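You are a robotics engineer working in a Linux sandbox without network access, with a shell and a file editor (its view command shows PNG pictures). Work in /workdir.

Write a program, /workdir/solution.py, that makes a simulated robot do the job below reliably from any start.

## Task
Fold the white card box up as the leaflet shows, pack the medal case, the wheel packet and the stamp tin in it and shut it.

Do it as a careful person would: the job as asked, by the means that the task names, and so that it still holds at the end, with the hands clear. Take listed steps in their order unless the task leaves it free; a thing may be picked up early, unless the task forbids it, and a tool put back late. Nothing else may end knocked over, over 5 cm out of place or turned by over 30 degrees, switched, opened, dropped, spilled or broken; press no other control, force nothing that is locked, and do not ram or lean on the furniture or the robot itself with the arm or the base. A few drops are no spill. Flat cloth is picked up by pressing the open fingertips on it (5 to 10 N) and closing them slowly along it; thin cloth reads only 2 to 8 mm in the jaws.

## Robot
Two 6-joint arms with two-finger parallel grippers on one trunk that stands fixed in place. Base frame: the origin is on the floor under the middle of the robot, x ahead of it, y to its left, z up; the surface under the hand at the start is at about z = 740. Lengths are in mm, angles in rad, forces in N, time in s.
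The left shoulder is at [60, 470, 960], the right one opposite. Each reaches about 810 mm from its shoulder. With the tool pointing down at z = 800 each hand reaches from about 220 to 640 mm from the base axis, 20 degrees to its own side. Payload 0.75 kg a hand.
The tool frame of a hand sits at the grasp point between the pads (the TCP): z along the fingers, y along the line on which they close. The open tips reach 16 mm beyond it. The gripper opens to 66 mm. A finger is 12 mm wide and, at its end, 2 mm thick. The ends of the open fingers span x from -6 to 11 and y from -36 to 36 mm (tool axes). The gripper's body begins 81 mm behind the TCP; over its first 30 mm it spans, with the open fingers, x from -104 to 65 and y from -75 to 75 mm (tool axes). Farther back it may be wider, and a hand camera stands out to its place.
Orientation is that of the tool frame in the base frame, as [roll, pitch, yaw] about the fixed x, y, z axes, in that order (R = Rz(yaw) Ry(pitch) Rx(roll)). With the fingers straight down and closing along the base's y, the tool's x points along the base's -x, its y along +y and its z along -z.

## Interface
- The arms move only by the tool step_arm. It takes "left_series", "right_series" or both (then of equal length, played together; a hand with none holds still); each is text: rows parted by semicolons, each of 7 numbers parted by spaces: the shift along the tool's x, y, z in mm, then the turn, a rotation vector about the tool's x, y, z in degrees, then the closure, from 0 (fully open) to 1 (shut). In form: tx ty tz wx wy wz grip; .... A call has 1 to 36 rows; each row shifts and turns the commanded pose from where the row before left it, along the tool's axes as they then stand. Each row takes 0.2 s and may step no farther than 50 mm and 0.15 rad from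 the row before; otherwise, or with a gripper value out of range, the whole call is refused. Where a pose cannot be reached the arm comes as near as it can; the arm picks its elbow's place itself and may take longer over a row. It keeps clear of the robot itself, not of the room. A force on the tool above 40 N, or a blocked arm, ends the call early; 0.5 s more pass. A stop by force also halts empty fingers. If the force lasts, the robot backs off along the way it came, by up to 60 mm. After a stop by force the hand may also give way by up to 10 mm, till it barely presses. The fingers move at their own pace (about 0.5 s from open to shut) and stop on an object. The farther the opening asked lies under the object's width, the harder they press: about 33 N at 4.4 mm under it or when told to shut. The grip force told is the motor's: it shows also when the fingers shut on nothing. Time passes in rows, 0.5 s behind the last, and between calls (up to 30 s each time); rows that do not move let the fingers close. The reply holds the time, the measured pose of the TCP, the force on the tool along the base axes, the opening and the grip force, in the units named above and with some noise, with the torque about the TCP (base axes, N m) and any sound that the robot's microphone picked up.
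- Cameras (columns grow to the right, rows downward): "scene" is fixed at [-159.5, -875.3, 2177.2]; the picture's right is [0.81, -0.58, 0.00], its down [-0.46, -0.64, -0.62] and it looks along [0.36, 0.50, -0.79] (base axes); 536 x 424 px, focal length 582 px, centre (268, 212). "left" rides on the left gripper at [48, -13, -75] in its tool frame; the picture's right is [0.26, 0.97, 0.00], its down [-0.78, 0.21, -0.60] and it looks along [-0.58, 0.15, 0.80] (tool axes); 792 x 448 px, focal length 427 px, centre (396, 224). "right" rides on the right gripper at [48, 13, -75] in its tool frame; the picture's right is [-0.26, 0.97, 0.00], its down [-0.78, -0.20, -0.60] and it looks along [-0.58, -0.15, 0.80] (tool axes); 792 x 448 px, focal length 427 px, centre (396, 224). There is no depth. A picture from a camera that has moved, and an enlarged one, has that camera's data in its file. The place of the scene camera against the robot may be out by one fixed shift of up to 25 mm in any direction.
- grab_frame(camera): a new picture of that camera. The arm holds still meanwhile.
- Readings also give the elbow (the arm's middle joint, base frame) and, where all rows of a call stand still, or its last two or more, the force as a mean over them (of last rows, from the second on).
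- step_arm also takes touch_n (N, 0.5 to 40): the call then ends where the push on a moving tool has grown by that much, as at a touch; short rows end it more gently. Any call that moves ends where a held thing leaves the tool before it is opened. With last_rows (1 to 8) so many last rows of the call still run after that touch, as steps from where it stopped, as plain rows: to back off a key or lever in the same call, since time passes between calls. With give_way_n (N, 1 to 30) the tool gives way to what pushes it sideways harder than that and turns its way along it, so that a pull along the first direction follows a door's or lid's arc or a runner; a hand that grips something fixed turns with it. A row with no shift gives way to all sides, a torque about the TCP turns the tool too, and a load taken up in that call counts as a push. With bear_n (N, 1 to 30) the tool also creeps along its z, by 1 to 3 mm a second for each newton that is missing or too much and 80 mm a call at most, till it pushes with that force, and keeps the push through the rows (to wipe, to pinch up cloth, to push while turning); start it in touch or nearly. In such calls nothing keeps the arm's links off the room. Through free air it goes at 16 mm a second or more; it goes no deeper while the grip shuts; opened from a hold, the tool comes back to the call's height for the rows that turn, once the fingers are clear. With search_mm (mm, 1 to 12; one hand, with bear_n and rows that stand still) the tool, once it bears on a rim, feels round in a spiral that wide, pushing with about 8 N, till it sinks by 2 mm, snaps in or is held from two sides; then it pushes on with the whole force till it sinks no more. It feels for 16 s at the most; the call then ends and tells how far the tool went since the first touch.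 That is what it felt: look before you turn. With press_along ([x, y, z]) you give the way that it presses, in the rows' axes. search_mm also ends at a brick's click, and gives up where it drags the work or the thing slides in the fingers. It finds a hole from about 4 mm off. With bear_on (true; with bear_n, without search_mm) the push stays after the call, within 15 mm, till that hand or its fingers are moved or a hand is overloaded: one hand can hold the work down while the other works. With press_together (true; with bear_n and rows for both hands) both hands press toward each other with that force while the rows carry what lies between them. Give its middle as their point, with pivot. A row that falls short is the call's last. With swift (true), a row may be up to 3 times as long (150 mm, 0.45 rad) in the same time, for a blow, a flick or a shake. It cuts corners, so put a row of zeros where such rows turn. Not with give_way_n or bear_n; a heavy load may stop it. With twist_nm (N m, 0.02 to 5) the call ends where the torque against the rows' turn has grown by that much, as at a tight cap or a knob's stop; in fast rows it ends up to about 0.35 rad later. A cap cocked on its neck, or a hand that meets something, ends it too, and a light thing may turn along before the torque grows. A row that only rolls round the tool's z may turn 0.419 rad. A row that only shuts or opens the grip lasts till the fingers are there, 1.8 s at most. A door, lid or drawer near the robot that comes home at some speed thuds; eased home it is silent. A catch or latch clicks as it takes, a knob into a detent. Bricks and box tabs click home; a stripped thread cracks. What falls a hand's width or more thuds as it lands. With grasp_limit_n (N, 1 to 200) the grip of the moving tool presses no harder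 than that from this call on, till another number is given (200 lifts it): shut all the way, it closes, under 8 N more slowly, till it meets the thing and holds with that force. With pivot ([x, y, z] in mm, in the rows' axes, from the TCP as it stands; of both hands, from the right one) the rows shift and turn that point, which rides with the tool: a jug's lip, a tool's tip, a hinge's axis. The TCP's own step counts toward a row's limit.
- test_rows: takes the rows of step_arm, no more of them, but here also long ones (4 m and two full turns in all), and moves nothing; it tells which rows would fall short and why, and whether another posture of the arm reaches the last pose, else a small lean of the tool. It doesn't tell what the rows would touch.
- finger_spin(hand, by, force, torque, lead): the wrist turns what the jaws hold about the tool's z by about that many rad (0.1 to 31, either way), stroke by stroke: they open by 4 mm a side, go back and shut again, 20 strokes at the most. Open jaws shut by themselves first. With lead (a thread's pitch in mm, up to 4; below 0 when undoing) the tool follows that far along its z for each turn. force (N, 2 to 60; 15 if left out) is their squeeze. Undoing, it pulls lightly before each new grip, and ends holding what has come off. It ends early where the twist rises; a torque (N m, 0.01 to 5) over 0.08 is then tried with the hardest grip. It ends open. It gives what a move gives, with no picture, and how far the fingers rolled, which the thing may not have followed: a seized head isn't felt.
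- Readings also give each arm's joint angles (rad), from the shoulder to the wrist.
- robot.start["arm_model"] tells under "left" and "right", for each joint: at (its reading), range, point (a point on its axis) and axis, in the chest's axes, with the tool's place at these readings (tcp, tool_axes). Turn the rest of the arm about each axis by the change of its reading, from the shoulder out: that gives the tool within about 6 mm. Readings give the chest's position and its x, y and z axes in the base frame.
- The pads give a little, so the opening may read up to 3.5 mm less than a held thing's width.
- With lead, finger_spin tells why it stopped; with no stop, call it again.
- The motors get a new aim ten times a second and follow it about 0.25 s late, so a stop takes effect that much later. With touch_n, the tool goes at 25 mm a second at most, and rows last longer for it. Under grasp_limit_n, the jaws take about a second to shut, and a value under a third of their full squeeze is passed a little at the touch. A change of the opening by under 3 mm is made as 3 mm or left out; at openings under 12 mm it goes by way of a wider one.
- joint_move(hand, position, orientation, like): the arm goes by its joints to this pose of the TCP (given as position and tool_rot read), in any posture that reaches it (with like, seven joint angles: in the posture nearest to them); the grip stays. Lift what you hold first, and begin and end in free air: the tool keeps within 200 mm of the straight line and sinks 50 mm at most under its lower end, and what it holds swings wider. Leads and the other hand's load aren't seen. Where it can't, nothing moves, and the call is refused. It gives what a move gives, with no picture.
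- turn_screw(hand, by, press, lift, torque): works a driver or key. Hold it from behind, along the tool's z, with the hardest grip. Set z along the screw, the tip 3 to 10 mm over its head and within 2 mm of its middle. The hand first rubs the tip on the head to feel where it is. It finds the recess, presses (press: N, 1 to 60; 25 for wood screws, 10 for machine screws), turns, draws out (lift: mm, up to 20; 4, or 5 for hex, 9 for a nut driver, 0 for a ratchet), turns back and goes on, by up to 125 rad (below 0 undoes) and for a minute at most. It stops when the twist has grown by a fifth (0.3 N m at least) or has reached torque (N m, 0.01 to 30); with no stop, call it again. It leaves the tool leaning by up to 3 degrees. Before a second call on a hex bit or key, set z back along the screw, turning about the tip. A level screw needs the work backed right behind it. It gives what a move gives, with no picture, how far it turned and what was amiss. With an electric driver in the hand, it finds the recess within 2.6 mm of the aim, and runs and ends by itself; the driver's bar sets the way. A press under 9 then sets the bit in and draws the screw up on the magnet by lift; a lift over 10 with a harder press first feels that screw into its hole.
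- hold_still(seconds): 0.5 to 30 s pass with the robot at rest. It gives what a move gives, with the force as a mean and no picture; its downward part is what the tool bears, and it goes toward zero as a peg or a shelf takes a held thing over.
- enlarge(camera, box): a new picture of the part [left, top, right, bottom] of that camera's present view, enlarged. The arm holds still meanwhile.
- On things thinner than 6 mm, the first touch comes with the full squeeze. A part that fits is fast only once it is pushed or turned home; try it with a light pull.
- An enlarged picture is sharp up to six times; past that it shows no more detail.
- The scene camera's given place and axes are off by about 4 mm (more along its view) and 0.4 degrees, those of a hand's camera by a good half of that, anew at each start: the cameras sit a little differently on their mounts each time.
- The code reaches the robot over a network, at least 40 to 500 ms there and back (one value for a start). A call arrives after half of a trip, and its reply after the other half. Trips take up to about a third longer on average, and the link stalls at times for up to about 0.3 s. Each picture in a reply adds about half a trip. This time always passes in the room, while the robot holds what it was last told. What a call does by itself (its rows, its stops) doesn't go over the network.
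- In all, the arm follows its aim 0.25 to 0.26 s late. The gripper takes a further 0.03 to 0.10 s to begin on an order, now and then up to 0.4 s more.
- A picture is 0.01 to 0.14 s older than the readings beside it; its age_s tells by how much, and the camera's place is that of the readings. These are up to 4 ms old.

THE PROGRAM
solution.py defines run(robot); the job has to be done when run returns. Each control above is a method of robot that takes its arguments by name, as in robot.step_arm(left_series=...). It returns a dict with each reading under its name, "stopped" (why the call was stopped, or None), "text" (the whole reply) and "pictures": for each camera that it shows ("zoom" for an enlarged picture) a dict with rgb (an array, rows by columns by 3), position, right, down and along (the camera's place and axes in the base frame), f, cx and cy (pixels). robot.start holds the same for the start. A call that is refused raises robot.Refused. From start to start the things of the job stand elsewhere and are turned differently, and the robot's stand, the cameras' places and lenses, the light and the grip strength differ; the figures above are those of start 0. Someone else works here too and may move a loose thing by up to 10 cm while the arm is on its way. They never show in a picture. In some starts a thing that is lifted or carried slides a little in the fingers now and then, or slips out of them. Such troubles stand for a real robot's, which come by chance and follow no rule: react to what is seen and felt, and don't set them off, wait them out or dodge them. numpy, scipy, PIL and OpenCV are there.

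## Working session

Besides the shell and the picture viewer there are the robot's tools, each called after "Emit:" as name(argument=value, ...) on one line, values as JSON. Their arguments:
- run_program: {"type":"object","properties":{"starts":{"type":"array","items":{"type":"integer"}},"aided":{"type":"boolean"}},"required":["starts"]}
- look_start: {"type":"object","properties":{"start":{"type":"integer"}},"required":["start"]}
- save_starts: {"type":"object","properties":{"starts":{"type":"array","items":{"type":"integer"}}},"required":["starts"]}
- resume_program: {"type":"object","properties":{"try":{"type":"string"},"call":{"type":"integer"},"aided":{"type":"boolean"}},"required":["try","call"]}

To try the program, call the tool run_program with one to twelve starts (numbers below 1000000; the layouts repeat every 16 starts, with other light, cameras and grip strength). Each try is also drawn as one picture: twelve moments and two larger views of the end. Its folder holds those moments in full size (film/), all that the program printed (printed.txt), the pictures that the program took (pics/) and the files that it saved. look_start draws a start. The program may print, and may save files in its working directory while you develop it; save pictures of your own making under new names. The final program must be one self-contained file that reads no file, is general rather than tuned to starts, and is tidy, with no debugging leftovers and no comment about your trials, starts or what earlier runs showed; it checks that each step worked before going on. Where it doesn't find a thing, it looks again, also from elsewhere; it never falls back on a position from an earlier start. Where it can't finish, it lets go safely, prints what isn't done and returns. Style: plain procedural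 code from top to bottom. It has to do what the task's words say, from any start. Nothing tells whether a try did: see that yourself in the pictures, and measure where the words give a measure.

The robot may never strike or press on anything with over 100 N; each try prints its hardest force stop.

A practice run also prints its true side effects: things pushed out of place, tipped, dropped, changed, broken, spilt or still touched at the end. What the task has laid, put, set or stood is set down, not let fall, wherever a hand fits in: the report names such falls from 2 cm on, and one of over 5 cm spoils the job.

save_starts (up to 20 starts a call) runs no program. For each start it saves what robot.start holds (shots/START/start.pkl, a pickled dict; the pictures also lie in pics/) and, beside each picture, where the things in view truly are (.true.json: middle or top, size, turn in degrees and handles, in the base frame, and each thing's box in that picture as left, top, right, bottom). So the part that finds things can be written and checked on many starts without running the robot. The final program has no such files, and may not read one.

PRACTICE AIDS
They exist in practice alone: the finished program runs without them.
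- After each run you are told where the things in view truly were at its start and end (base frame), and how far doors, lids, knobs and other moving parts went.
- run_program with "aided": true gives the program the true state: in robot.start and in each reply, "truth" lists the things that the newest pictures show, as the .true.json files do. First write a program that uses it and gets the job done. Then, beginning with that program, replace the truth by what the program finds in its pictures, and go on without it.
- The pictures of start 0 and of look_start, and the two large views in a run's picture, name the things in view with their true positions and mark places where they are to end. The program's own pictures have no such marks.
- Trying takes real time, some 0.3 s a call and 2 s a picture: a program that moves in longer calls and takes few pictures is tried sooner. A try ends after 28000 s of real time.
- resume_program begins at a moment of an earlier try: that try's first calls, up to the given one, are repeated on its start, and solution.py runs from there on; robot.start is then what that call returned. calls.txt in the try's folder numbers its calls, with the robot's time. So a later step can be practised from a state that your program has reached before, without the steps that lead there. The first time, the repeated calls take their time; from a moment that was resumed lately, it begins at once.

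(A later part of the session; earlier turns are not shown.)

```bash
cd /workdir/src; cat a_base.py b_model.py c_vision.py
```

```text
import re

import cv2
import numpy as np
from scipy.optimize import least_squares
from scipy.spatial.distance import cdist
from scipy.spatial.transform import Rotation

# ---------------------------------------------------------------- geometry and kinematics

HANDS = ('left', 'right')
SIDE = {'left': 1, 'right': -1}
TABLE = 740.0
TIP = 16.0                                  # the finger tips reach this far beyond the TCP
UPPER, FORE, WRIST = np.hypot(60, 300), 300.0, 200.0
LIMITS = np.array([[-3.0, 3.0], [-1.75, 1.18], [0.3, 3.05], [-2.95, 2.95], [-1.75, 2.1], [-2.9, 2.9]])
X, Y, UP = np.eye(3)
GOODS = {'medal case': np.array([54.0, 54, 20]), 'wheel packet': np.array([95.0, 40, 20]),
         'stamp tin': np.array([75.0, 46, 18])}

state = {}                                  # everything that is known about the robot and the room


class Trouble(Exception):
    """Something that went wrong in a step, which may be tried again."""


class Failure(Exception):
    """A step that could not be done."""


def vec(*values):
    return np.array(values, float)


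def unit(v):
    return np.asarray(v, float) / np.linalg.norm(v)


def rot_x(a):
    c, s = np.cos(a), np.sin(a)
    return np.array([[1, 0, 0], [0, c, -s], [0, s, c]])


def rot_y(a):
    c, s = np.cos(a), np.sin(a)
    return np.array([[c, 0, s], [0, 1, 0], [-s, 0, c]])


def rot_z(a):
    c, s = np.cos(a), np.sin(a)
    return np.array([[c, -s, 0], [s, c, 0], [0, 0, 1]])


def rot(v):
    return cv2.Rodrigues(np.asarray(v, float))[0]


def rot_vector(R):
    return Rotation.from_matrix(R).as_rotvec()


def wrap(a):
    return (a + np.pi) % (2 * np.pi) - np.pi


def axes(z, y):
    """Tool axes with the fingers along z, closing as nearly along y as they can."""
    z = unit(z)
    y = unit(y - z * np.dot(y, z))
    return np.column_stack([np.cross(y, z), y, z])


def shoulder(hand):
    return vec(60, 470 * SIDE[hand], 960)


def forward(hand, q):
    """TCP and tool axes for six joint angles."""
    s = SIDE[hand]
    R = rot_z(-s * q[0]) @ rot_y(q[1])
    p = shoulder(hand) + R @ vec(60, 0, 300)
    R = R @ rot_y(q[2] - np.pi / 2)
    p = p + FORE * R[:, 0]
    R = R @ rot_x(-s * q[3]) @ rot_y(q[4]) @ rot_x(-s * q[5])
    return p + WRIST * R[:, 0], R @ rot_y(np.pi / 2)


def inverse(hand, p, R, like=None, strict=True):
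    """Joint angles for a pose of the TCP, or None where it is out of reach."""
    s = SIDE[hand]
    w = p - WRIST * R[:, 2] - shoulder(hand)
    d = np.linalg.norm(w)
    if strict and not 150 < d < UPPER + FORE:
        return None
    turn, lean = np.arctan2(w[1], w[0]), np.arctan2(np.hypot(w[0], w[1]), w[2])
    upper = lean - np.arccos(np.clip((UPPER ** 2 + d * d - FORE ** 2) / (2 * UPPER * d), -1, 1))
    fore = lean + np.arccos(np.clip((FORE ** 2 + d * d - UPPER ** 2) / (2 * FORE * d), -1, 1))
    upper -= np.arctan2(60, 300)
    M = (rot_z(turn) @ rot_y(fore - np.pi / 2)).T @ R @ rot_y(-np.pi / 2)
    both = [vec(-s * turn, upper, fore - upper, -s * np.arctan2(k * M[1, 0], -k * M[2, 0]),
                k * np.arccos(np.clip(M[0, 0], -1, 1)), -s * np.arctan2(k * M[0, 1], k * M[0, 2])) for k in (1, -1)]
    q = both[0] if like is None else min(both, key=lambda q: np.abs(q - like)[3:5].sum())
    return q if not strict or np.all((q > LIMITS[:, 0]) & (q < LIMITS[:, 1])) else None


# ---------------------------------------------------------------- the card blank
# Box frame: origin on the table under the middle of the base, y toward the lid, z up.

CARD = 3.0


def mirrored(outline):
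    return [(-x, y) for x, y in outline][::-1]


def symmetric(half):
    return half + mirrored(half)


SIDE_WALL = [(86.6, -78.2), (134.6, -78.2), (134.6, 78.2), (86.6, 78.2)]
FRONT_EAR = [(89.9, -138.6), (122.4, -138.6), (132.4, -118.8), (132.4, -78.2), (89.9, -78.2)]
BACK_EAR = [(89.9, 78.2), (132.4, 78.2), (132.4, 113.7), (122.4, 133.6), (89.9, 133.6)]
WING = [(81.9, 136.4), (89.5, 137.5), (97.8, 142.8), (105.8, 151.6), (113.8, 163.8), (121.9, 179.8),
        (121.9, 260.6), (81.9, 276.4)]
SLOT = [(29.2, -77.8), (29.2, -73.2), (66.2, -73.2), (66.2, -77.8)]
# name: the panel it hangs on, a point on the crease, the crease's direction, the outline when flat
PANELS = {
    'base': (None, None, None, symmetric([(86.6, -81.5), (86.6, 81.7)])),
    'side+': ('base', (86.6, 0), (0, -1), SIDE_WALL),
    'side-': ('base', (-86.6, 0), (0, 1), mirrored(SIDE_WALL)),
    'front ear+': ('side+', (0, -78.2), (-1, 0), FRONT_EAR),
    'front ear-': ('side-', (0, -78.2), (-1, 0), mirrored(FRONT_EAR)),
    'back ear+': ('side+', (0, 78.2), (1, 0), BACK_EAR),
    'back ear-': ('side-', (0, 78.2), (1, 0), mirrored(BACK_EAR)),
    'front': ('base', (0, -81.5), (-1, 0), symmetric([(88, -129.5), (88, -88.5), (86.3, -81.5)])),
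    'top': ('front', (0, -129.5), (-1, 0), symmetric([(83.6, -136.3), (83.6, -129.5)])),
    'inner': ('top', (0, -136.3), (-1, 0), symmetric([(29.6, -182.8), (32.2, -185.8), (63, -185.8), (65.3, -182.8),
                                                      (80.5, -182.8), (83.6, -143), (83.6, -136.3)])),
    'back': ('base', (0, 81.7), (1, 0), symmetric([(86.5, 81.7), (86.5, 129.7)])),
    'lid': ('back', (0, 129.7), (1, 0), symmetric([(82.6, 129.7), (82.6, 282.8)])),
    'wing+': ('lid', (81.9, 0), (0, -1), WING),
    'wing-': ('lid', (-81.9, 0), (0, 1), mirrored(WING)),
    'flap': ('lid', (0, 282.8), (1, 0), symmetric([(77, 282.8), (65, 322.8)])),
}
NAMES = list(PANELS)


def panel_frames(folds):
    """Rotation and shift of each panel in the box frame, for fold angles in degrees."""
    frames = {}
    for name, (parent, point, direction, _) in PANELS.items():
        if parent is None:
            R, c = rot_x(-np.radians(folds.get('tilt', 0.0))), vec(*PANELS['lid'][1], 0)
            frames[name] = R, c - R @ c + CARD / 2 * UP
            continue
        R, t = frames[parent]
        a, c = np.radians(folds.get(name, 0.0)), vec(*point, 0)
        Q = rot_x(a * direction[0]) if direction[0] else rot_y(a * direction[1])
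        frames[name] = R @ Q, t + R @ (c - Q @ c)
    return frames


def within(outline, points):
    x, y = points[..., 0], points[..., 1]
    result = np.zeros(x.shape, bool)
    for (x0, y0), (x1, y1) in zip(outline, outline[1:] + outline[:1]):
        if y0 != y1:
            result ^= ((y0 > y) != (y1 > y)) & (x < (x1 - x0) * (y - y0) / (y1 - y0) + x0)
    return result


def panel_at(points):
    """The number of the panel at each point of the flat blank; -1 where there is none."""
    return np.max([np.where(within(panel[3], points), k, -1) for k, panel in enumerate(PANELS.values())], axis=0)


def edge_samples():
    """Points along all panel edges: panel, place, outward normal, crease (0 where cut), whether beside a slit."""
    rows = []
    for index, name in enumerate(NAMES):
        for outline in [PANELS[name][3]] + ([SLOT, mirrored(SLOT)] if name == 'base' else []):
            for a, b in zip(np.array(outline), np.array(outline[1:] + outline[:1])):
                length = np.linalg.norm(b - a)
                d, count = (b - a) / length, int((length - 2) / 4)
                rows += [[index, *(a + d * (1 + (k + 0.5) / count * (length - 2))), 0, d[1], -d[0], 0]
                         for k in range(count)]
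    rows = np.array(rows)
    place, normal = rows[:, 1:4], rows[:, 4:]
    panel, beside = rows[:, 0].astype(int), panel_at(place + normal)
    cut = (beside < 0) | within(SLOT, np.c_[np.abs((place + normal)[:, 0]), (place + normal)[:, 1]])
    return panel, place, normal, np.where(cut, 0, np.maximum(panel, beside)), panel_at(place + 6 * normal) >= 0


EDGE_PANEL, EDGE_PLACE, EDGE_NORMAL, EDGE_CREASE, EDGE_SLIT = edge_samples()
EDGE_CUT = EDGE_CREASE == 0
PANEL_MAP = panel_at(np.moveaxis(np.mgrid[-330:330, -330:330], 0, -1) + 0.5)


def box_frame(box):
    """Rotation and origin of the box frame for a box at (x, y, yaw)."""
    return rot_z(box[2]), vec(box[0], box[1], TABLE)


# ---------------------------------------------------------------- cameras


def project(camera, points):
    place, R, f, cx, cy = camera
    d = (points - place) @ R
    depth = np.maximum(d[..., 2], 1.0)
    return np.stack([cx - 0.5 + f * d[..., 0] / depth, cy - 0.5 + f * d[..., 1] / depth], -1)


def sample(image, uv):
    return cv2.remap(image, uv[..., 0].astype('f4'), uv[..., 1].astype('f4'), cv2.INTER_LINEAR)


def read_pose(hand):
    reply = state['reply']
    return (vec(*reply[hand + '_position']), Rotation.from_euler('xyz', reply[hand + '_tool_rot']).as_matrix())


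def read_joints(hand):
    coarse = np.delete(state['reply'][hand + '_joint angles'], 2)
    return inverse(hand, *read_pose(hand), like=coarse, strict=False)


def take_view(name, window=None):
    """A new picture, with what is needed to work out where it was taken from."""
    robot = state['robot']
    if window is None:
        picture = robot.grab_frame(camera=name)['pictures'][name]
    else:
        picture = robot.enlarge(camera=name, box=window)['pictures']['zoom']
    rgb = cv2.GaussianBlur(picture['rgb'].astype('f4'), (0, 0), 0.8)
    R = Rotation.from_matrix(np.column_stack([picture['right'], picture['down'], picture['along']])).as_matrix()
    view = {'name': name, 'rgb': rgb, 'lens': (picture['f'], picture['cx'], picture['cy']),
            'place': vec(*picture['position']), 'axes': R}
    if name in HANDS:
        p, T = read_pose(name)
        view.update(joints=read_joints(name), place=T.T @ (view['place'] - p), axes=T.T @ R)
    bright = cv2.morphologyEx(rgb.max(2), cv2.MORPH_CLOSE, np.ones((9, 9)))
    view['clear'] = cv2.erode((bright > 0.42 * np.percentile(bright, 85)).astype('f4'), np.ones((3, 3)))
    return view


def weight_loads(q):
    """About the torques (N m) that the arm's weight puts on the shoulder, the elbow and the wrist."""
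    wrist = 0.6 * np.sin(q[1] + q[2] + q[4] * np.cos(q[3]))
    elbow = 3.3 * np.sin(q[1] + q[2]) + wrist
    return 5.5 * np.sin(q[1] + 0.2) + elbow, elbow, wrist


def joint_error(q, errors):
    """What to add to the joint readings: a fixed offset each, and a sag that grows with the load."""
    top, elbow, wrist = weight_loads(q)
    return errors[6:12] + vec(0, errors[12] * (top - 7), errors[13] * (elbow - 3), 0, errors[14] * wrist, 0)


def view_camera(view, errors=None):
    """The camera of a view, corrected by the errors of its mount and of the arm's joint readings."""
    errors = state['errors'][view['name']] if errors is None else errors
    place, R = view['place'] + errors[:3], rot(errors[3:6]) @ view['axes']
    if view['name'] in HANDS:
        p, T = forward(view['name'], view['joints'] + joint_error(view['joints'], errors))
        place, R = p + T @ place, T @ R
    return (place, R) + view['lens']


def whiteness(view):
    """+1 on white card, -1 on the wooden table, 0 where the robot hides both."""
    rgb, clear = view['rgb'], view['clear']
    ratio = (rgb[..., 2] + 5) / (rgb[..., 0] + 5)
    seen = ratio[(clear > 0) & (ratio < 1.25)]
    limit = np.clip(np.mean(np.percentile(seen, [8, 92])), 0.55, 0.75) if seen.size else 0.65
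    return np.clip((ratio - limit) * 8, -1, 1).astype('f4') * clear


def table_grid(step):
    y, x = np.meshgrid(np.arange(-760, 760, step), np.arange(60, 860, step))
    return np.stack([x, y, np.full(x.shape, TABLE + CARD)], -1).astype(float)


def search_blank(view):
    """Best match of the flat blank's outline anywhere on the table: (x, y, yaw) and its score."""
    step, half = 4.0, 76
    grid = table_grid(step)
    image = np.pad(sample(whiteness(view), project(view_camera(view), grid)), half)
    best, middle = (-1.0, None), vec(0, 68, 0)
    for yaw in np.radians(np.arange(0, 360, 3)):
        shape = np.zeros((2 * half + 1, 2 * half + 1), 'u1')
        for panel in PANELS.values():
            corners = (np.pad(panel[3], ((0, 0), (0, 1))) - middle) @ rot_z(yaw).T
            cv2.fillPoly(shape, [np.round((corners[:, 1::-1] / step + half) * 16).astype('i4')], 1, shift=4)
        ring = np.ones((7, 7), 'u1')
        template = 2.0 * shape - cv2.dilate(shape, ring) - 0.85 * cv2.erode(shape, ring)
        score = cv2.matchTemplate(image, template.astype('f4'), cv2.TM_CCORR) / np.abs(template).sum()
        at = np.unravel_index(score.argmax(), score.shape)
        if score[at] > best[0]:
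            best = score[at], vec(*(grid[at] - rot_z(yaw) @ middle)[:2], wrap(yaw))
    return best[1], best[0]


def match_edges(view, camera, points, outward, along, reach):
    """Look across each edge point for the step from card to something darker."""
    uv = project(camera, points)
    t = project(camera, points + along) - uv
    n = np.c_[t[:, 1], -t[:, 0]] / (np.linalg.norm(t, axis=1)[:, None] + 1e-9)
    n *= np.sign(((project(camera, points + outward) - uv) * n).sum(1))[:, None]
    s = np.arange(-reach - 2, reach + 2.1, 0.5)
    lines = uv[:, None] + s[:, None] * n[:, None]
    blue, clear = sample(view['rgb'][..., 2], lines), sample(view['clear'], lines) > 0.99
    fall = (blue[:, :-2] - blue[:, 2:]) * clear[:, :-2] * clear[:, 2:]
    k, i = np.clip(fall.argmax(1), 1, fall.shape[1] - 2), np.arange(len(uv))
    a, b, c = fall[i, k - 1], fall[i, k], fall[i, k + 1]
    offset = s[k + 1] + 0.5 * np.clip(0.5 * (a - c) / (a - 2 * b + c - 1e-6), -1, 1)
    found = (b > 6) & (a > 0) & (c > 0) & (np.abs(offset) < reach + 0.5)
    return uv + offset[:, None] * n, n, found


def match_flat(view, box, swing):
    """Tie the flat blank's outline to a view whose aim may be off by swing (rad); None if that fails."""
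    R, origin = box_frame(box)
    local = EDGE_PLACE[EDGE_CUT] + CARD * UP
    points, outward, open_edge = local @ R.T + origin, EDGE_NORMAL[EDGE_CUT] @ R.T, ~EDGE_SLIT[EDGE_CUT]
    place, A, *lens = view_camera(view)
    white = cv2.GaussianBlur(whiteness(view), (0, 0), 2.5)
    tilts = np.arange(-swing, swing + 1e-6, 5 / lens[0])
    best = (-1e9, None)
    for roll in np.arange(-round(swing / 0.04), round(swing / 0.04) + 1) * 0.04:
        turns = np.array([A @ vec(a, b, roll) for a in tilts for b in tilts])
        aims = Rotation.from_rotvec(turns).as_matrix() @ A
        score = sum(sign * sample(white, project((place, aims, *lens), (points - 4 * sign * outward)[open_edge])).sum(1)
                    for sign in (1, -1))
        if score.max() > best[0]:
            best = score.max(), turns[score.argmax()]

    def camera(x):
        return (place + x[:3], rot(x[3:] / 200) @ A, *lens)

    x = np.r_[0, 0, 0, best[1] * 200]
    for reach in (20, 14, 10, 6, 4, 3, 3):
        uv, n, found = match_edges(view, camera(x), points, outward, np.cross(UP, outward), reach)
        found &= open_edge | (reach < 8)
        if found.sum() < 60:
            return None
        fit = least_squares(lambda x: np.r_[((project(camera(x), points[found]) - uv[found]) * n[found]).sum(1),
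                                            0.02 * x[:3]], x, loss='cauchy', f_scale=max(0.5, reach / 6))
        x = fit.x
    good = np.flatnonzero(found)[np.abs(fit.fun[:-3]) < 1.2]
    if len(good) < max(60, 0.85 * found.sum()):
        return None
    tie = {key: view[key] for key in view if key not in ('rgb', 'clear')}
    tie.update(points=local[good], uv=uv[good], normals=n[good])
    return tie


# How large the errors tend to be: a camera's shift and turn and, for an arm, its six joint offsets and three sags.
ERROR_SPREAD = np.r_[2.5, 2.5, 2.5, np.radians([0.2, 0.2, 0.2, 1.0, 0.3, 0.4, 1.5, 1.5, 4.0, 0.1, 0.1, 0.3])]
SCENE_SPREAD = np.r_[15, 15, 15, np.radians([0.5, 0.5, 0.5])]


def adjust(ties):
    """Solve for the blank's place and the errors of all cameras and joints; False if the ties disagree."""
    scale = np.r_[50, 50, 0.2, SCENE_SPREAD, ERROR_SPREAD, ERROR_SPREAD]

    def unpack(x):
        x = x * scale
        return state['box'] + x[:3], {'scene': x[3:9], 'left': x[9:24], 'right': x[24:]}

    def misfits(x):
        box, errors = unpack(x)
        R, origin = box_frame(box)
        return [((project(view_camera(t, errors[t['name']]), t['points'] @ R.T + origin) - t['uv'])
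                 * t['normals']).sum(1) for t in ties]

    x = np.r_[0, 0, 0, state['errors']['scene'], state['errors']['left'], state['errors']['right']] / scale
    fit = least_squares(lambda x: np.concatenate([m * np.sqrt(40 / len(m)) for m in misfits(x)] + [x]), x,
                        loss='soft_l1')
    agree = max(np.sqrt(np.mean(m ** 2)) for m in misfits(fit.x)) < 2.0 and np.abs(fit.x).max() < 6
    if agree:
        state['box'], state['errors'] = unpack(fit.x)
    return agree
```

```bash
cd /workdir/src; cat d_room.py g_look.py
```

```text
# ---------------------------------------------------------------- seeing the goods, the leaflet and the bare table

COLOURS = {'wheel packet': (0, 14, 0.55), 'stamp tin': (118, 50, 0.28), 'medal case': (232, 36, 0.22)}


def coloured(view, hue, tolerance, saturation):
    """Pixels within tolerance (degrees) of a hue that have at least this saturation."""
    h, s, v = cv2.split(cv2.cvtColor(view['rgb'] / 255, cv2.COLOR_RGB2HSV))
    return ((np.abs((h - hue + 180) % 360 - 180) < tolerance) & (s > saturation) & (s * v > 0.03)).astype('u1')


def symmetry(name):
    """How often a good looks the same in one full turn."""
    return 4 if GOODS[name][0] == GOODS[name][1] else 2


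def good_corners(name, place):
    """The corners of a good; its place is the middle of its underside and its yaw."""
    corners = np.array([[x, y, z] for z in (0, 1) for x in (-0.5, 0.5) for y in (-0.5, 0.5)])
    return place[:3] + corners * GOODS[name] @ rot_z(place[3]).T


def fill(mask, uv):
    cv2.fillPoly(mask, [np.round(np.clip(uv, -9e3, 9e3) * 16).astype('i4')], 1, shift=4)
    return mask


def climb(score, x, ways, sizes):
    """Step from x along the ways, by ever smaller steps, for as long as the score grows."""
    best = score(x)
    for size in sizes:
        before = -np.inf
        while best > before:
            before = best
            for step in np.vstack([ways, -ways]) * size:
                value = score(x + step)
                if value > best:
                    best, x = value, x + step
    return x


def find_good(view, name, floor=TABLE):
    """The place of a good that lies at the height floor, and how well (0 to 1) the picture bears that out."""
    camera, size, grid = view_camera(view), GOODS[name], table_grid(4.0)
    grid[..., 2] = floor + size[2] / 2
    sight, bright = state['sight'].get(view['name'], view['clear']) > 0, view['rgb'].max(2)
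    dark = bright < 0.3 * np.percentile(bright, 85)
    found = cv2.morphologyEx(coloured(view, *COLOURS[name]), cv2.MORPH_OPEN, np.ones((2, 2)))
    found &= sight | (view['name'] == 'scene')
    plan = cv2.morphologyEx(sample(found, project(camera, grid)), cv2.MORPH_CLOSE, np.ones((5, 5)))
    count, labels, stats, _ = cv2.connectedComponentsWithStats(plan)
    misfit = np.abs(np.log(stats[1:, 4] * 16 / (1.4 * size[0] * size[1])))
    if count < 2 or misfit.min() > 1.5:
        return None, 0.0
    middle = grid[labels == 1 + misfit.argmin()].mean(0)
    around = project(camera, middle + (size[0] / 2 + 25) * np.array([level(a) for a in range(0, 360, 30)]))
    pixels = cv2.findNonZero(found * fill(np.zeros_like(found), around))
    blob = fill(np.zeros_like(found), cv2.convexHull(pixels)[:, 0])
    votes = np.where(blob, 1, -view['clear'] * ~dark).astype('f4')

    def outline(place):
        uv = project(camera, good_corners(name, place)).astype('f4')
        return fill(np.zeros_like(found), cv2.convexHull(uv)[:, 0])

    def score(place):
        return votes[outline(place).view(bool)].sum()

    place = max((vec(*middle[:2], floor, yaw) for yaw in np.radians(np.arange(0, 180, 10))), key=score)
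    for sizes in ((8, 4), (8, 4, 2), (4, 2, 1, 0.5)):
        along, across, _ = rot_z(place[3]).T
        ways = [[*along, 0], [*across, 0]] + [[*(0.01 * size[0] * end * across), 0.02] for end in (-1, 0, 1)]
        place = climb(score, place, np.array(ways), sizes)
    return place, (outline(place) & (blob | (dark & sight))).sum() / (outline(place) | blob).sum()


def table_map(views, images):
    """The mean of images, one for each view, over the table; 0 where no view shows it."""
    grid, total, weight = table_grid(4.0), 0.0, 1e-6
    for view, image in zip(views, images):
        uv = project(view_camera(view), grid)
        total, weight = total + sample(image * view['clear'], uv), weight + sample(view['clear'], uv)
    return total / weight


def card_gaps(points, box):
    """How far points lie from the card, seen from above, were it at the place box with its lid laid flat."""
    R, origin = box_frame(box)
    Q, t, _ = card_shape({'tilt': 0, 'back': 0, 'lid': 0})
    return gaps((points - origin) @ R * [1, 1, 0], Q, t, PANEL_LOW, PANEL_HIGH).min(1)


def find_leaflet(views):
    """The leaflet as a block that leans back from its foot, the line where the table turns white behind the blank."""
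    grid = table_grid(4.0)
    white = table_map(views, [whiteness(view) for view in views])
    white[(card_gaps(grid.reshape(-1, 3), state['box']).reshape(white.shape) < 6) | (grid[..., 0] < 380)] = 0
    offsets = np.stack(np.meshgrid(*[np.arange(-60, 61) * 4.0] * 2, [0], indexing='ij'), -1)[:, :, 0]
    best = (0.25, [])
    for yaw in np.radians(np.arange(-44, 45, 2)):
        depth, side, _ = np.moveaxis(offsets @ rot_z(yaw), -1, 0)
        template = 2.0 * ((depth > 0) & (depth < 24) & (abs(side) < 200)) - ((abs(depth) < 24) & (abs(side) < 225))
        score = cv2.filter2D(white, -1, template / np.abs(template).sum(), borderType=cv2.BORDER_CONSTANT)
        if score.max() > best[0]:
            foot = grid[np.unravel_index(score.argmax(), score.shape)]
            best = score.max(), [(rot_z(yaw) @ rot_y(0.5), foot, vec(0, -208, 0), vec(160, 208, 340))]
    return best[1]


def find_table(views):
    """Points on the table that are well away from its edges and from strange things."""
    grid = table_grid(4.0)
    points = grid.reshape(-1, 3)
    table = table_map(views, [coloured(view, 32, 12, 0.33) for view in views]).ravel() > 0.6
    table |= card_gaps(points, state['box']) < 10
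    for place in state['goods'].values():
        table |= np.linalg.norm(points - place[:3], axis=1) < 75
    table = cv2.morphologyEx(table.reshape(grid.shape[:2]).astype('u1'), cv2.MORPH_CLOSE, np.ones((5, 5)))
    inside = cv2.distanceTransform(table, cv2.DIST_L2, 3) * 4 > 80
    return grid[::5, ::5][inside[::5, ::5]] - CARD * UP


# ---------------------------------------------------------------- looking


def camera_pose(hand, target, distance, heading, tilt, roll=0.0):
    """Pose that aims the hand's camera at target; the fingers lean by tilt toward heading (rad)."""
    R = rot_z(heading) @ rot_y(-tilt) @ rot_z(roll) @ axes(-UP, Y)
    s = SIDE[hand]
    return target - R @ (distance * vec(-0.58, 0.15 * s, 0.80) + vec(48, -13 * s, -75)), R, 66.0, NO_PUSH


def aim_camera(hand, target, distance, heading):
    """Bring the hand's camera to look down at target, as nearly toward heading as it can."""
    options = [(6 * abs(turn) + 10 * abs(tilt + 0.05) + 0.04 * farther, (distance + farther, heading + turn, tilt))
               for turn in np.arange(-1.5, 1.6, 0.25) for tilt in (-0.35, -0.2, -0.05, 0.1, 0.25)
               for farther in (0, 50, 100)]
    shapes = [card_shape({})]
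    option = choose(hand, options, lambda each: [(raised(camera_pose(hand, target, *each), height), shapes)
                                                 for height in (0, -35)], body_now(other_hand(hand)))[1]
    if option is None:
        park(hand)
    else:
        travel(hand, camera_pose(hand, target, *option))


def view_of(hand, target, distance):
    """A picture of target by a hand's camera, from the side of that hand's shoulder."""
    way = target - shoulder(hand)
    aim_camera(hand, target, distance, np.arctan2(way[1], way[0]))
    wait(0.5)
    return take_view(hand)


def zoomed_scene(scene, centre, radius):
    """An enlarged scene picture of the space round centre."""
    uv = project(view_camera(scene), centre + radius * np.array([level(a) for a in range(0, 360, 30)]))
    low, high = np.maximum(uv.min(0), 0), np.minimum(uv.max(0), scene['rgb'].shape[1::-1])
    return take_view('scene', [int(v) for v in (*low, *high)])


def calibration_pose(hand, taken, rng):
    """A pose that shows the blank from a posture as unlike those already taken as may be."""
    R, origin = box_frame(state['box'])
    options = []
    for tries in range(6000):
        target = origin + R @ vec(rng.uniform(-40, 40), rng.uniform(-60, 200), 0)
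        pose = camera_pose(hand, target, rng.uniform(260, 400 + tries / 30), rng.uniform(-np.pi, np.pi),
                           rng.uniform(0, 0.8), rng.uniform(-np.pi, np.pi))
        (x, y, z), q = pose[0], inverse(hand, *pose[:2])
        if q is not None and q[4] > 0.35 and abs(q[3]) < 1.2 and abs(q[5]) < 2.3 and z > 880 and 270 < x < 470 \
                and SIDE[hand] * y > -150 and (pose[1] @ vec(-0.58, 0, 0.8))[2] < -0.72 + tries / 40000:
            unlike = min((np.linalg.norm((q - other) * [2, 2, 2, 1.5, 1.5, 0.7]) for other in taken), default=z)
            options.append((unlike, pose))
            if len(options) == 25:
                break
    if not options:
        raise Trouble('the %s hand cannot see the blank' % hand)
    return max(options, key=lambda each: each[0])[1]


def find_blank():
    """Find the flat blank in the scene picture, with the arms in other places if they hide it."""
    best = (0.0,)
    for x, y in ((330, 450), (250, 680), (300, 220)):
        for hand in HANDS:
            travel(hand, (vec(x, y * SIDE[hand], 1010), axes(-UP, Y), 66.0, NO_PUSH))
        scene = take_view('scene')
        box, score = search_blank(scene)
        best = max(best, (score, box, scene), key=lambda each: each[0])
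        if score > 0.55:
            break
    if best[0] < 0.25:
        raise Trouble('the blank is not to be seen')
    state['box'] = best[1]
    R, origin = box_frame(state['box'])
    return best[2], zoomed_scene(best[2], origin + R @ vec(0, 68, 0), 280)


def calibrate(again=2):
    """Find the errors of the cameras and of the joint readings from views of the flat blank; gives these views."""
    views, rng = list(find_blank()), np.random.default_rng(0)
    ties = [tie for tie in [match_flat(views[1], state['box'], 0.008)] if tie]
    for hand in HANDS:
        park(other_hand(hand))
        taken, matched = [], 0
        while matched < 7 and len(taken) < 12:
            travel(hand, calibration_pose(hand, taken, rng))
            taken.append(state['aim'][hand])
            wait(0.5)
            views.append(take_view(hand))
            tie = match_flat(views[-1], state['box'], 0.16 if matched < 2 else 0.06)
            if tie and adjust(ties + [tie]):
                ties.append(tie)
                matched += 1
                state['aim'] = {each: joints_now(each) for each in HANDS}
        if matched < 6 and again:
            return calibrate(again - 1)
        if matched < 4:
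            raise Trouble('the %s camera does not make out the blank' % hand)
    return views


def seek_good(name, views=()):
    """Find a good in these views, or else by looking where it last lay and then all over the table."""
    last = state['goods'].get(name)
    targets = ([] if last is None else [last[:3]]) + [vec(x, y, TABLE) for x in (470, 340, 600)
                                                      for y in (-400, 400, -150, 150)]
    best = max((find_good(view, name) for view in views), key=lambda each: each[1], default=(None, 0.0))
    if best[0] is not None:
        targets.insert(0, best[0][:3])
    enough = 0.8
    while targets and best[1] < enough:
        target, enough = targets.pop(0), max(0.6, enough - 0.05)
        hand = 'left' if target[1] > 0 else 'right'
        park(other_hand(hand))
        place, quality = find_good(view_of(hand, target, 360), name)
        if quality > best[1] + 0.02:
            best = place, quality
            targets.insert(0, place[:3])
    if best[1] < 0.45:
        raise Trouble('the %s is not to be seen' % name)
    state['goods'][name] = best[0]


def survey():
    """Calibrate, and find the blank, the leaflet, the goods and the free table."""
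    views = calibrate()
    for hand in HANDS[::-1]:
        views += [view_of(hand, vec(x, y * SIDE[hand], TABLE), 450) for x, y in ((600, 110), (500, 450))]
    state['sight'] = {hand: past_fingers([view for view in views if view['name'] == hand]) for hand in HANDS}
    state['leaflet'] = find_leaflet(views)
    for name in GOODS:
        seek_good(name, views[-4:] + views[:1])
    state['table'] = find_table(views)
    state['way'], state['wheel side'] = np.sign([np.cos(state['box'][2]), state['goods']['wheel packet'][1]])
    state['lid hand'], state['front hand'] = HANDS[::int(state['way'])]


def look(hands=None, again=2):
    """Measure anew where the box is and how it is folded, each camera taking in as much as fits from its own end."""
    R, origin = box_frame(state['box'])
    corners = np.vstack([PANELS[name][3] @ Q[:, :2].T + t for name, (Q, t) in panel_frames(state['folds']).items()])
    hands = hands or (state['lid hand'], state['front hand'])
    for hand in hands:
        way, askew = (1, 0.35) if hand == state['front hand'] else (-1, 0.1)
        near = corners[way * corners[:, 1] < np.min(way * corners[:, 1]) + 410]
        spread = near @ vec(0, 0.84 * way, 0.54)
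        aim_camera(hand, origin + R @ ((near[spread.argmin()] + near[spread.argmax()]) * [0, 0.5, 0.5]),
                   max(380, 0.95 * np.ptp(spread) + 90), state['box'][2] + way * np.pi / 2 - askew * SIDE[hand])
    if state['adrift'] and not state['holder']:
        anchor()
    wait(0.5)
    state['views'] = [take_view(hand) for hand in hands]
    fit_box(state['views'])
    if again and np.linalg.norm(state['box'][:2] - origin[:2]) > 35:
        look(hands, again - 1)
```

```bash
cd /workdir/src; sed -n 1,392p h_skills.py
```

```text
# ---------------------------------------------------------------- holding, pinching and pushing card

# Points on the edges of the shut fingers, from the middle of their tips.
SHUT = np.array([[np.interp(d, (0, 18, 42, 60), x), side * np.interp(d, (0, 18, 42, 60), (2, 12, 22, 28)), -d]
                 for x in ((-2, -9, -20, -22), (9, 13, 20, 22)) for side in (-1, 1) for d in range(0, 61, 3)])


def sprung(degrees):
    """About where a crease comes to rest after it was held at this angle."""
    return 0.6 * degrees - 4


def rocked(degrees):
    """The folds with the lid flat on the table and the rest of the blank tipped up."""
    return {'tilt': degrees, 'back': 0.0, 'lid': degrees}


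def hold_pose(hold, height=CARD, push=NO_PUSH):
    spot, T, opening = hold
    return at(vec(*spot, height) - lowest_corner(T), T, opening, push)


def plan_pair(hand, options, steps_of, spots, headings=range(0, 360, 30)):
    """The best of the options for a hand, and how the other holds the card down at one of the spots meanwhile."""
    cost, option, swept = choose(hand, options, steps_of)
    if option is None or not spots:
        return cost, hand, option, None
    steps = steps_of(option)
    shapes = [(Q, t, np.where(standing(Q, t), 3.0, -99.0)) for k in (0, len(steps) // 2, -1) for Q, t, _ in steps[k][1]]
    holds = [(0.5 * k + 0.04 * tilt + 0.08 * (56 - opening),
              (spot, axes(lean(tilt, level(heading)), roll * level(heading + 90)), opening))
             for k, spot in enumerate(spots) for tilt in (10, 25, 40) for heading in headings for roll in (1, -1)
             for opening in (56.0, 30.0, 8.0)]
    extra, hold, _ = choose(other_hand(hand), holds,
                            lambda each: [(hold_pose(each), shapes), (hold_pose(each, 60), shapes[:1])], swept)
    return cost + extra, hand, option, hold


def press(hand, hold, force=16.0, clear=14.0):
    """Press the card to the table with both finger tips, which touch nothing above the height clear."""
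    travel(hand, hold_pose(hold, 110))
    move(hand, hold_pose(hold, clear))
    trim(hand)
    state['holder'], state['hold'] = hand, hold_pose(hold, CARD, -force * UP)
    move(hand, hold_pose(hold), state['hold'], step=3)


def braced(push):
    """The holder's move that keeps its hold and adds a push along the table, given in the box frame."""
    p, R, opening, down = state['hold']
    return {state['holder']: [(p, R, opening, down + box_frame(state['box'])[0] @ push)]}


def unpress():
    move(state['holder'], raised(state['hold'], 0), raised(state['hold'], 110))
    if state['folds']['tilt']:
        state['folds'].update(tilt=0.0, lid=22.0)
    state['holder'] = None


def stages(course, step):
    """Sets of fold angles that lead through a course of such, in steps of at most so many degrees."""
    result = [{**state['folds'], **course[0]}]
    for goal in course[1:]:
        start = result[-1]
        count = int(np.ceil(max(abs(goal[name] - start[name]) for name in goal) / step + 1e-3))
        result += [{**start, **{name: start[name] + (goal[name] - start[name]) * (k + 1) / count for name in goal}}
                   for k in range(count)]
    return result


def pinch_pose(grip, folds, push=NO_PUSH):
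    """The pose that pinches a panel at a spot, along a heading in the flat blank, steep enough to clear the table."""
    name, spot, heading, roll = grip
    Q, t = panel_frames({**state['folds'], **folds})[name]
    tip, T = Q @ vec(*spot, 0) + t, axes(Q @ level(heading), roll * Q[:, 2])
    lack = np.radians(47 * (1 - tip[2] / 110)) + np.arcsin(np.clip(T[2, 2], -1, 1))
    if lack > 0:
        T = rot(lack * unit(np.cross(UP, T[:, 2]))) @ T
    return at(tip - 2.5 * T[:, 0], T, 0.0, push)


def lined_up(grip, folds, opening, farther=0.0):
    """The open hand before the edge that it is to pinch."""
    return backed(pinch_pose(grip, folds), (80 if grip[0] == 'top' else 50) + farther, opening)


def plan_pinch(hand, name, choices, course, opening, spots=()):
    """Plan to pinch a panel by one of the choices (price, spot, heading) and lead it through a course of folds."""
    shaped = [(folds, [card_shape(folds, NAMES)]) for folds in stages(course, 45)]

    def steps(grip):
        return [(pose, shaped[0][1]) for pose in (lined_up(grip, course[0], opening),
                                                  backed(pinch_pose(grip, course[0]), 0, opening))] \
            + [(pinch_pose(grip, folds), shapes) for folds, shapes in shaped]

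    options = [(price, (name, spot, heading, roll)) for price, spot, heading in choices for roll in (1, -1)]
    return plan_pair(hand, options, steps, spots)


def check_pinch(hand, name):
    if not 0.7 < jaws(hand) < 7:
        raise Trouble('the fingers do not hold the %s' % name.rstrip('+-'))


def pinch(hand, grip, opening):
    pose = pinch_pose(grip, {})
    travel(hand, raised(lined_up(grip, {}, opening, 20), 25))
    move(hand, lined_up(grip, {}, opening))
    trim(hand)
    move(hand, backed(pose, 0, opening))
    move(hand, pose)
    check_pinch(hand, grip[0])


def lead(hand, grip, course, push_of=lambda folds: NO_PUSH):
    """Lead the pinched panel through a course of folds."""
    way = stages([{}, *course], 10)[1:]
    move(hand, *[pinch_pose(grip, folds, push_of(folds)) for folds in way], step=6)
    state['folds'] = way[-1]
    check_pinch(hand, grip[0])


def release(hand, opening=30.0):
    pose = pose_aimed(hand)
    move(hand, backed(pose, 0, opening), loose=True)
    move(hand, backed(pose, 75, opening), loose=True)


def poke(folds, name, spot, T):
    """Where the shut finger tips are when they touch a panel's outer face at spot.

    Gives the place of the tips, the way into the face, and how far from spot the fingers really touch."""
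    Q, t = panel_frames({**state['folds'], **folds})[name]
    fingers = vec(*spot, 0) + SHUT @ T.T @ Q
    depth = np.where(within(PANELS[name][3], fingers), fingers[:, 2], -np.inf)
    place = np.maximum(Q @ vec(*spot, -CARD / 2 - depth.max()) + t, [-np.inf, -np.inf, 6])
    return place, Q[:, 2], np.linalg.norm(fingers[depth.argmax(), :2] - spot)


def push_panel(name, top, targets, spots, force, seconds, giving=lambda angle: {}):
    """Push a panel on to the angle top with shut finger tips and keep it there, while the other hand holds the card.

    giving tells how other folds give way meanwhile."""
    start = state['folds'][name]
    course = [{**giving(angle), name: angle} for angle in (start - 14, (start + top) / 2, top)]
    shapes, options = [card_shape(folds, [name, *giving(top)]) for folds in course], []
    for target in targets:
        for tilt, heading, turn in np.ndindex(3, 12, 8):
            T = axes(lean(15 + 14 * tilt, level(30 * heading)), level(45 * turn))
            places, _, astray = zip(*[poke(folds, name, target, T) for folds in course])
            options.append((0.15 * (max(astray) + astray[-1]) + 0.5 * tilt, (target, T, places)))

    def steps(option):
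        return [(at(place, option[1]), [shape]) for place, shape in zip(option[2], shapes)]

    def arc(angle, push=0.0):
        place, inward, _ = poke({**giving(angle), name: angle}, name, target, T)
        return at(place, T, 0.0, push * inward)

    hand, (target, T, _), hold = arrange(lambda: cheapest(plan_pair(each, options, steps, spots) for each in HANDS))
    press(other_hand(hand), hold, 14)
    travel(hand, raised(arc(start - 14), 80))
    move(hand, raised(arc(start - 14), 20))
    trim(hand)
    move(hand, arc(start - 14), *[arc(start + (top - start) * k / 10, force * min(k / 4, 1)) for k in range(11)], step=4)
    wait(seconds)
    free = max(start - 14, sprung(top) - 22)
    back = [arc(angle) for angle in np.linspace(top, free, 8)]
    heights = np.maximum.accumulate([pose[0][2] for pose in back])
    move(hand, *[raised(pose, z - pose[0][2]) for pose, z in zip(back, heights)], raised(arc(free), 80), step=6)
    state['folds'][name] = max(start + 4, sprung(top) + 3)
    unpress()


# ---------------------------------------------------------------- moving the goods


def grasp_pose(place, grip, opening, height=0.0):
    """The pose that holds a good at place, or this much higher."""
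    turn, tilt, bank = grip
    T = rot_z(place[3] + turn) @ rot_x(np.radians(bank)) @ axes(lean(tilt, X), Y)
    return place[:3] + (6 + 0.35 * abs(bank) + height) * UP - TIP * T[:, 2] - 3 * T[:, 0], T, opening, NO_PUSH


def plan_good(name, goal):
    """The hand, its grip and the good's yaw at the goal, for taking a good to the place goal."""
    place, size, shapes = state['goods'].pop(name), GOODS[name], [card_shape({})]
    options = [(0.1 * abs(tilt) + 0.7 * abs(bank), ((turn, tilt, bank), goal + [0, 0, 0, flip - turn]))
               for turn in np.arange(symmetry(name)) * 2 * np.pi / symmetry(name)
               for tilt in range(-40, 41, 10) for bank in (0, 12, -12) for flip in (0, np.pi)]

    def steps(option):
        return [(grasp_pose(where, option[0], opening, height), shapes) for where, opening, height in
                ((place, 66, 0), (place, 66, 80), *((option[1], size[1] + 6, height) for height in (120, 60, 0)))]

    plan = cheapest(plan_pair(hand, options, steps, ()) for hand in HANDS)
    state['goods'][name] = place
    return plan


def draw_out(name):
    """If a good lies too near the robot's trunk to be grasped, draw it out with the finger tips on its top."""
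    if state['goods'][name][0] > 245:
        return
    place = state['goods'].pop(name)
    options = [(0.1 * tilt, axes(lean(tilt, -X), level(turn))) for tilt in (20, 30, 40, 50) for turn in (90, 270)]

    def pose(T, part, height, push=0.0):
        tip = place[:3] + vec(part * (280 - place[0]), 0, GOODS[name][2] + height) - lowest_corner(T)
        return tip - TIP * T[:, 2], T, 20.0, push * (0.4 * part * X - UP)

    _, hand, T, _ = cheapest(plan_pair(each, options, lambda T: [(pose(T, part, height), [card_shape({})])
                                                                 for part, height in ((0, 0), (1, 60))], ())
                             for each in HANDS)
    state['goods'][name] = place
    if T is None:
        raise Trouble('the %s is out of reach' % name)
    park(other_hand(hand))
    travel(hand, pose(T, 1, 60))
    move(hand, pose(T, 0, 12))
    trim(hand)
    move(hand, pose(T, 0, 0), pose(T, 0, 0, 5), pose(T, 1, 0, 5), pose(T, 1, 60), step=5)
    state['goods'][name] = vec(280, *place[1:])
    seek_good(name)


def pick(name, goal):
    """Grasp a good in a way that allows setting it down at goal; gives the hand, its grip and the two places."""
    for _ in range(6):
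        draw_out(name)
        place = state['goods'][name]
        _, hand, option, _ = plan_good(name, goal)
        if option is None:
            raise Trouble('the %s is out of reach' % name)
        grip, end = option
        park(other_hand(hand))
        travel(hand, grasp_pose(place, grip, 66, 100))
        move(hand, grasp_pose(place, grip, 66, 36))
        trim(hand)
        seek_good(name, [take_view(hand)])
        seen = state['goods'][name]
        turn = wrap((seen[3] - place[3]) * symmetry(name)) / symmetry(name)
        if np.linalg.norm((seen - place)[:2]) < 25 and abs(turn) < 0.25:
            place = vec(*seen[:3], place[3] + turn)
            move(hand, grasp_pose(place, grip, 66, 24), grasp_pose(place, grip, 66), step=4)
            move(hand, grasp_pose(place, grip, 0), grasp_limit_n=12)
            wait(1)
            if abs(jaws(hand) + 1 - GOODS[name][1]) > 4:
                raise Trouble('the fingers do not hold the %s' % name)
            return hand, grip, place, end
    raise Trouble('the %s does not stay in its place' % name)


def carry_good(hand, name, grip, start, end):
    """Carry the grasped good from start to above end, no higher than what lies between asks for."""
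    (p0, R0, *_), (p1, R1, *_) = grasp_pose(start, grip, 0), grasp_pose(end, grip, 0)
    turns = np.linspace(inverse(hand, p0, R0, strict=False), inverse(hand, p1, R1, strict=False), 25)
    poses = [(p, forward(hand, q)[1], 0.0, NO_PUSH) for p, q in zip(np.linspace(p0, p1, 25), turns)]
    shapes, size = [card_shape({})], GOODS[name]
    lattice = np.array([[x, y, 0.25] for x in np.linspace(-0.5, 0.5, 7) for y in np.linspace(-0.5, 0.5, 4)])
    held = (start[:3] + lattice * size @ rot_z(start[3]).T - p0) @ R0

    def lack(pose):
        q = inverse(hand, *pose[:2])
        load = np.c_[pose[0] + held @ pose[1].T, np.full(len(held), 9.0)]
        return 999 if q is None else tightness(np.vstack([load, balls(hand, q, size[1])]), shapes)

    heights = [min(range(16, 260, 10), key=lambda height: lack(raised(pose, height)) + 0.01 * height) for pose in poses]
    way = [raised(pose, max(heights[max(0, k - 1):k + 2])) for k, pose in enumerate(poses)]
    move(hand, way[0], step=6)
    move(hand, *way[1:], step=14)


def move_good(name, goal):
    """Pick a good up and set it down at the place goal."""
    hand, grip, start, end = pick(name, goal)
    del state['goods'][name]
    try:
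        carry_good(hand, name, grip, start, end)
        trim(hand)
        pose = grasp_pose(end, grip, 0)
        expected = end + np.append(pose_now(hand)[0] - pose[0], 0)
        seen, quality = find_good(take_view(hand), name, expected[2])
        if quality > 0.7 and np.linalg.norm((seen - expected)[:2]) < 35:
            end = end - np.append((seen - expected)[:2], [0, 0])
        move(hand, (vec(*grasp_pose(end, grip, 0)[0][:2], pose_aimed(hand)[0][2]), *pose[1:]))
        move(hand, grasp_pose(end, grip, 0, 10), step=6)
        trim(hand)
        move(hand, grasp_pose(end, grip, 0), step=3)
        move(hand, grasp_pose(end, grip, GOODS[name][1] + 6), loose=True)
        move(hand, grasp_pose(end, grip, GOODS[name][1] + 6, 75), loose=True, grasp_limit_n=200)
    finally:
        state['goods'][name] = vec(*tips(pose_now(hand))[:2], goal[2], end[3])
    seek_good(name, [take_view(hand)])


# ---------------------------------------------------------------- moving the box

RIM = np.array([[side * x, y, CARD] for side in (1, -1) for x, y in ((85, -190), (135, -140), (135, 135), (122, 260),
                                                                     (65, 325))])


def places_between(start, goal, count):
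    return start + np.outer(np.linspace(0, 1, count), np.append((goal - start)[:2], wrap(goal[2] - start[2])))


def rim(box):
    R, origin = box_frame(box)
    return origin + RIM @ R.T


def near_trunk(box):
    """Whether a panel that rises at this place could meet the robot's trunk."""
    return rim(box)[:, 0].min() < PLATFORM[3][0] + 15


def room_for(box):
    """Whether the box would lie on the table, and off the trunk and the leaflet, at this place."""
    R, origin = box_frame(box)
    return not near_trunk(box) and cdist(origin + np.outer((-110, 0, 190), R @ Y), state['table']).min(1).max() < 45 \
        and all(gaps(rim(box), Q[None], t[None], *span).min() > 25 for Q, t, *span in state['leaflet'])


def work_places(turning=True):
    """Places for the box, turned anew or as it is, the handiest first."""
    way = state['way']
    turns = np.radians(np.arange(-24, 25, 12)) if turning else [wrap(state['box'][2] - np.arccos(way))]
    places = sorted(((x, y, turn) for x in range(335, 490 if turning else 540, 25) for y in range(-155, 95, 35)
                     for turn in turns), key=lambda each: np.linalg.norm((each - vec(410, -50, 0)) * [1, 0.5, 150]))
    places = [vec(x, way * y, wrap(turn + np.arccos(way))) for x, y, turn in places]
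    return [place for place in places if room_for(place)] or [state['box']]


def way_gaps(points, goal):
    """How far points lie from the card's way to the place goal, and from where a hand works before its front there."""
    before = goal - 110 * box_frame(goal)[0] @ Y
    return np.min([card_gaps(points, box) for box in (*places_between(state['box'], goal, 6), before)], axis=0)


def overhang(name):
    """How far a good juts out of the space that the lid's wings and flap leave in the box."""
    R, origin = box_frame(state['box'])
    corners = (good_corners(name, state['goods'][name]) - origin) @ R
    return np.max(np.abs(corners[:, :2] - [0, 4]) - [77.5, 71])


def in_box(name):
    return state['locked'] and overhang(name) < 12


def clear_way(goal):
    """Put aside the goods that lie where the box is to go."""
    def put_aside(name, attempt):
        if attempt:
            seek_good(name)
        draw_out(name)
        place, spots = state['goods'][name], state['table']
        others = [each[:3] for other, each in state['goods'].items() if other != name]
        spots = spots[np.abs(cdist(spots, [shoulder(hand) for hand in HANDS]).min(1) - 440) < 130]
        room = np.min([way_gaps(spots, goal).clip(0, 80), cdist(spots, others).min(1) - 35]
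                      + [gaps(spots, Q[None], t[None], *span)[:, 0] - 20 for Q, t, *span in state['leaflet']], axis=0)
        for k in np.argsort(0.04 * np.linalg.norm(spots - place[:3], axis=1) - room):
            if room[k] > 50 and plan_good(name, np.append(spots[k], 0))[0] < EASY:
                return move_good(name, np.append(spots[k], 0))

    for name in GOODS:
        insist('put the %s aside' % name, lambda k: put_aside(name, k),
               lambda: in_box(name) or way_gaps(good_corners(name, state['goods'][name]), goal).min() > 12, 2, False, None)


def can_carry():
    """Whether the flap stands high enough to be pinched."""
    Q, t = panel_frames(state['folds'])['flap']
    return (Q @ vec(0, 305, 0) + t)[2] > (16 if state['folds']['flap'] > 35 else 28)


def carried(pose, box):
    """A pose as it would be if the box took the hand along to the place box."""
    (R0, origin0), (R1, origin1) = box_frame(state['box']), box_frame(box)
    return origin1 + R1 @ R0.T @ (pose[0] - origin0), R1 @ R0.T @ pose[1], pose[2], pose[3]


def plan_carry(goal):
    """The grip on the flap by which the box can be drawn to the place goal, or None."""
    options = [(0.1 * abs(turn), ('flap', (0, 305), turn - 90, roll)) for turn in range(-45, 46, 15) for roll in (1, -1)]
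    return choose(state['lid hand'], options,
                  lambda grip: [(carried(backed(pinch_pose(grip, {}), distance, 40), box), [])
                                for box in places_between(state['box'], goal, 3) for distance in (0, 75)])[1]
```

```bash
cd /workdir/tool; ./mk.py final; cd ..; python3 -m py_compile solution.py && wc solution.py; grep -nE "open\(|pickle|truth|DEBUG|dbg" solution.py | head; python3 -m pyflakes solution.py 2>&1 | head; cp solution.py solution_101.py; rm -rf src_101; cp -r src src_101
```

```text
  2160  13311 100049 solution.py
python3.13: No module named pyflakes
```

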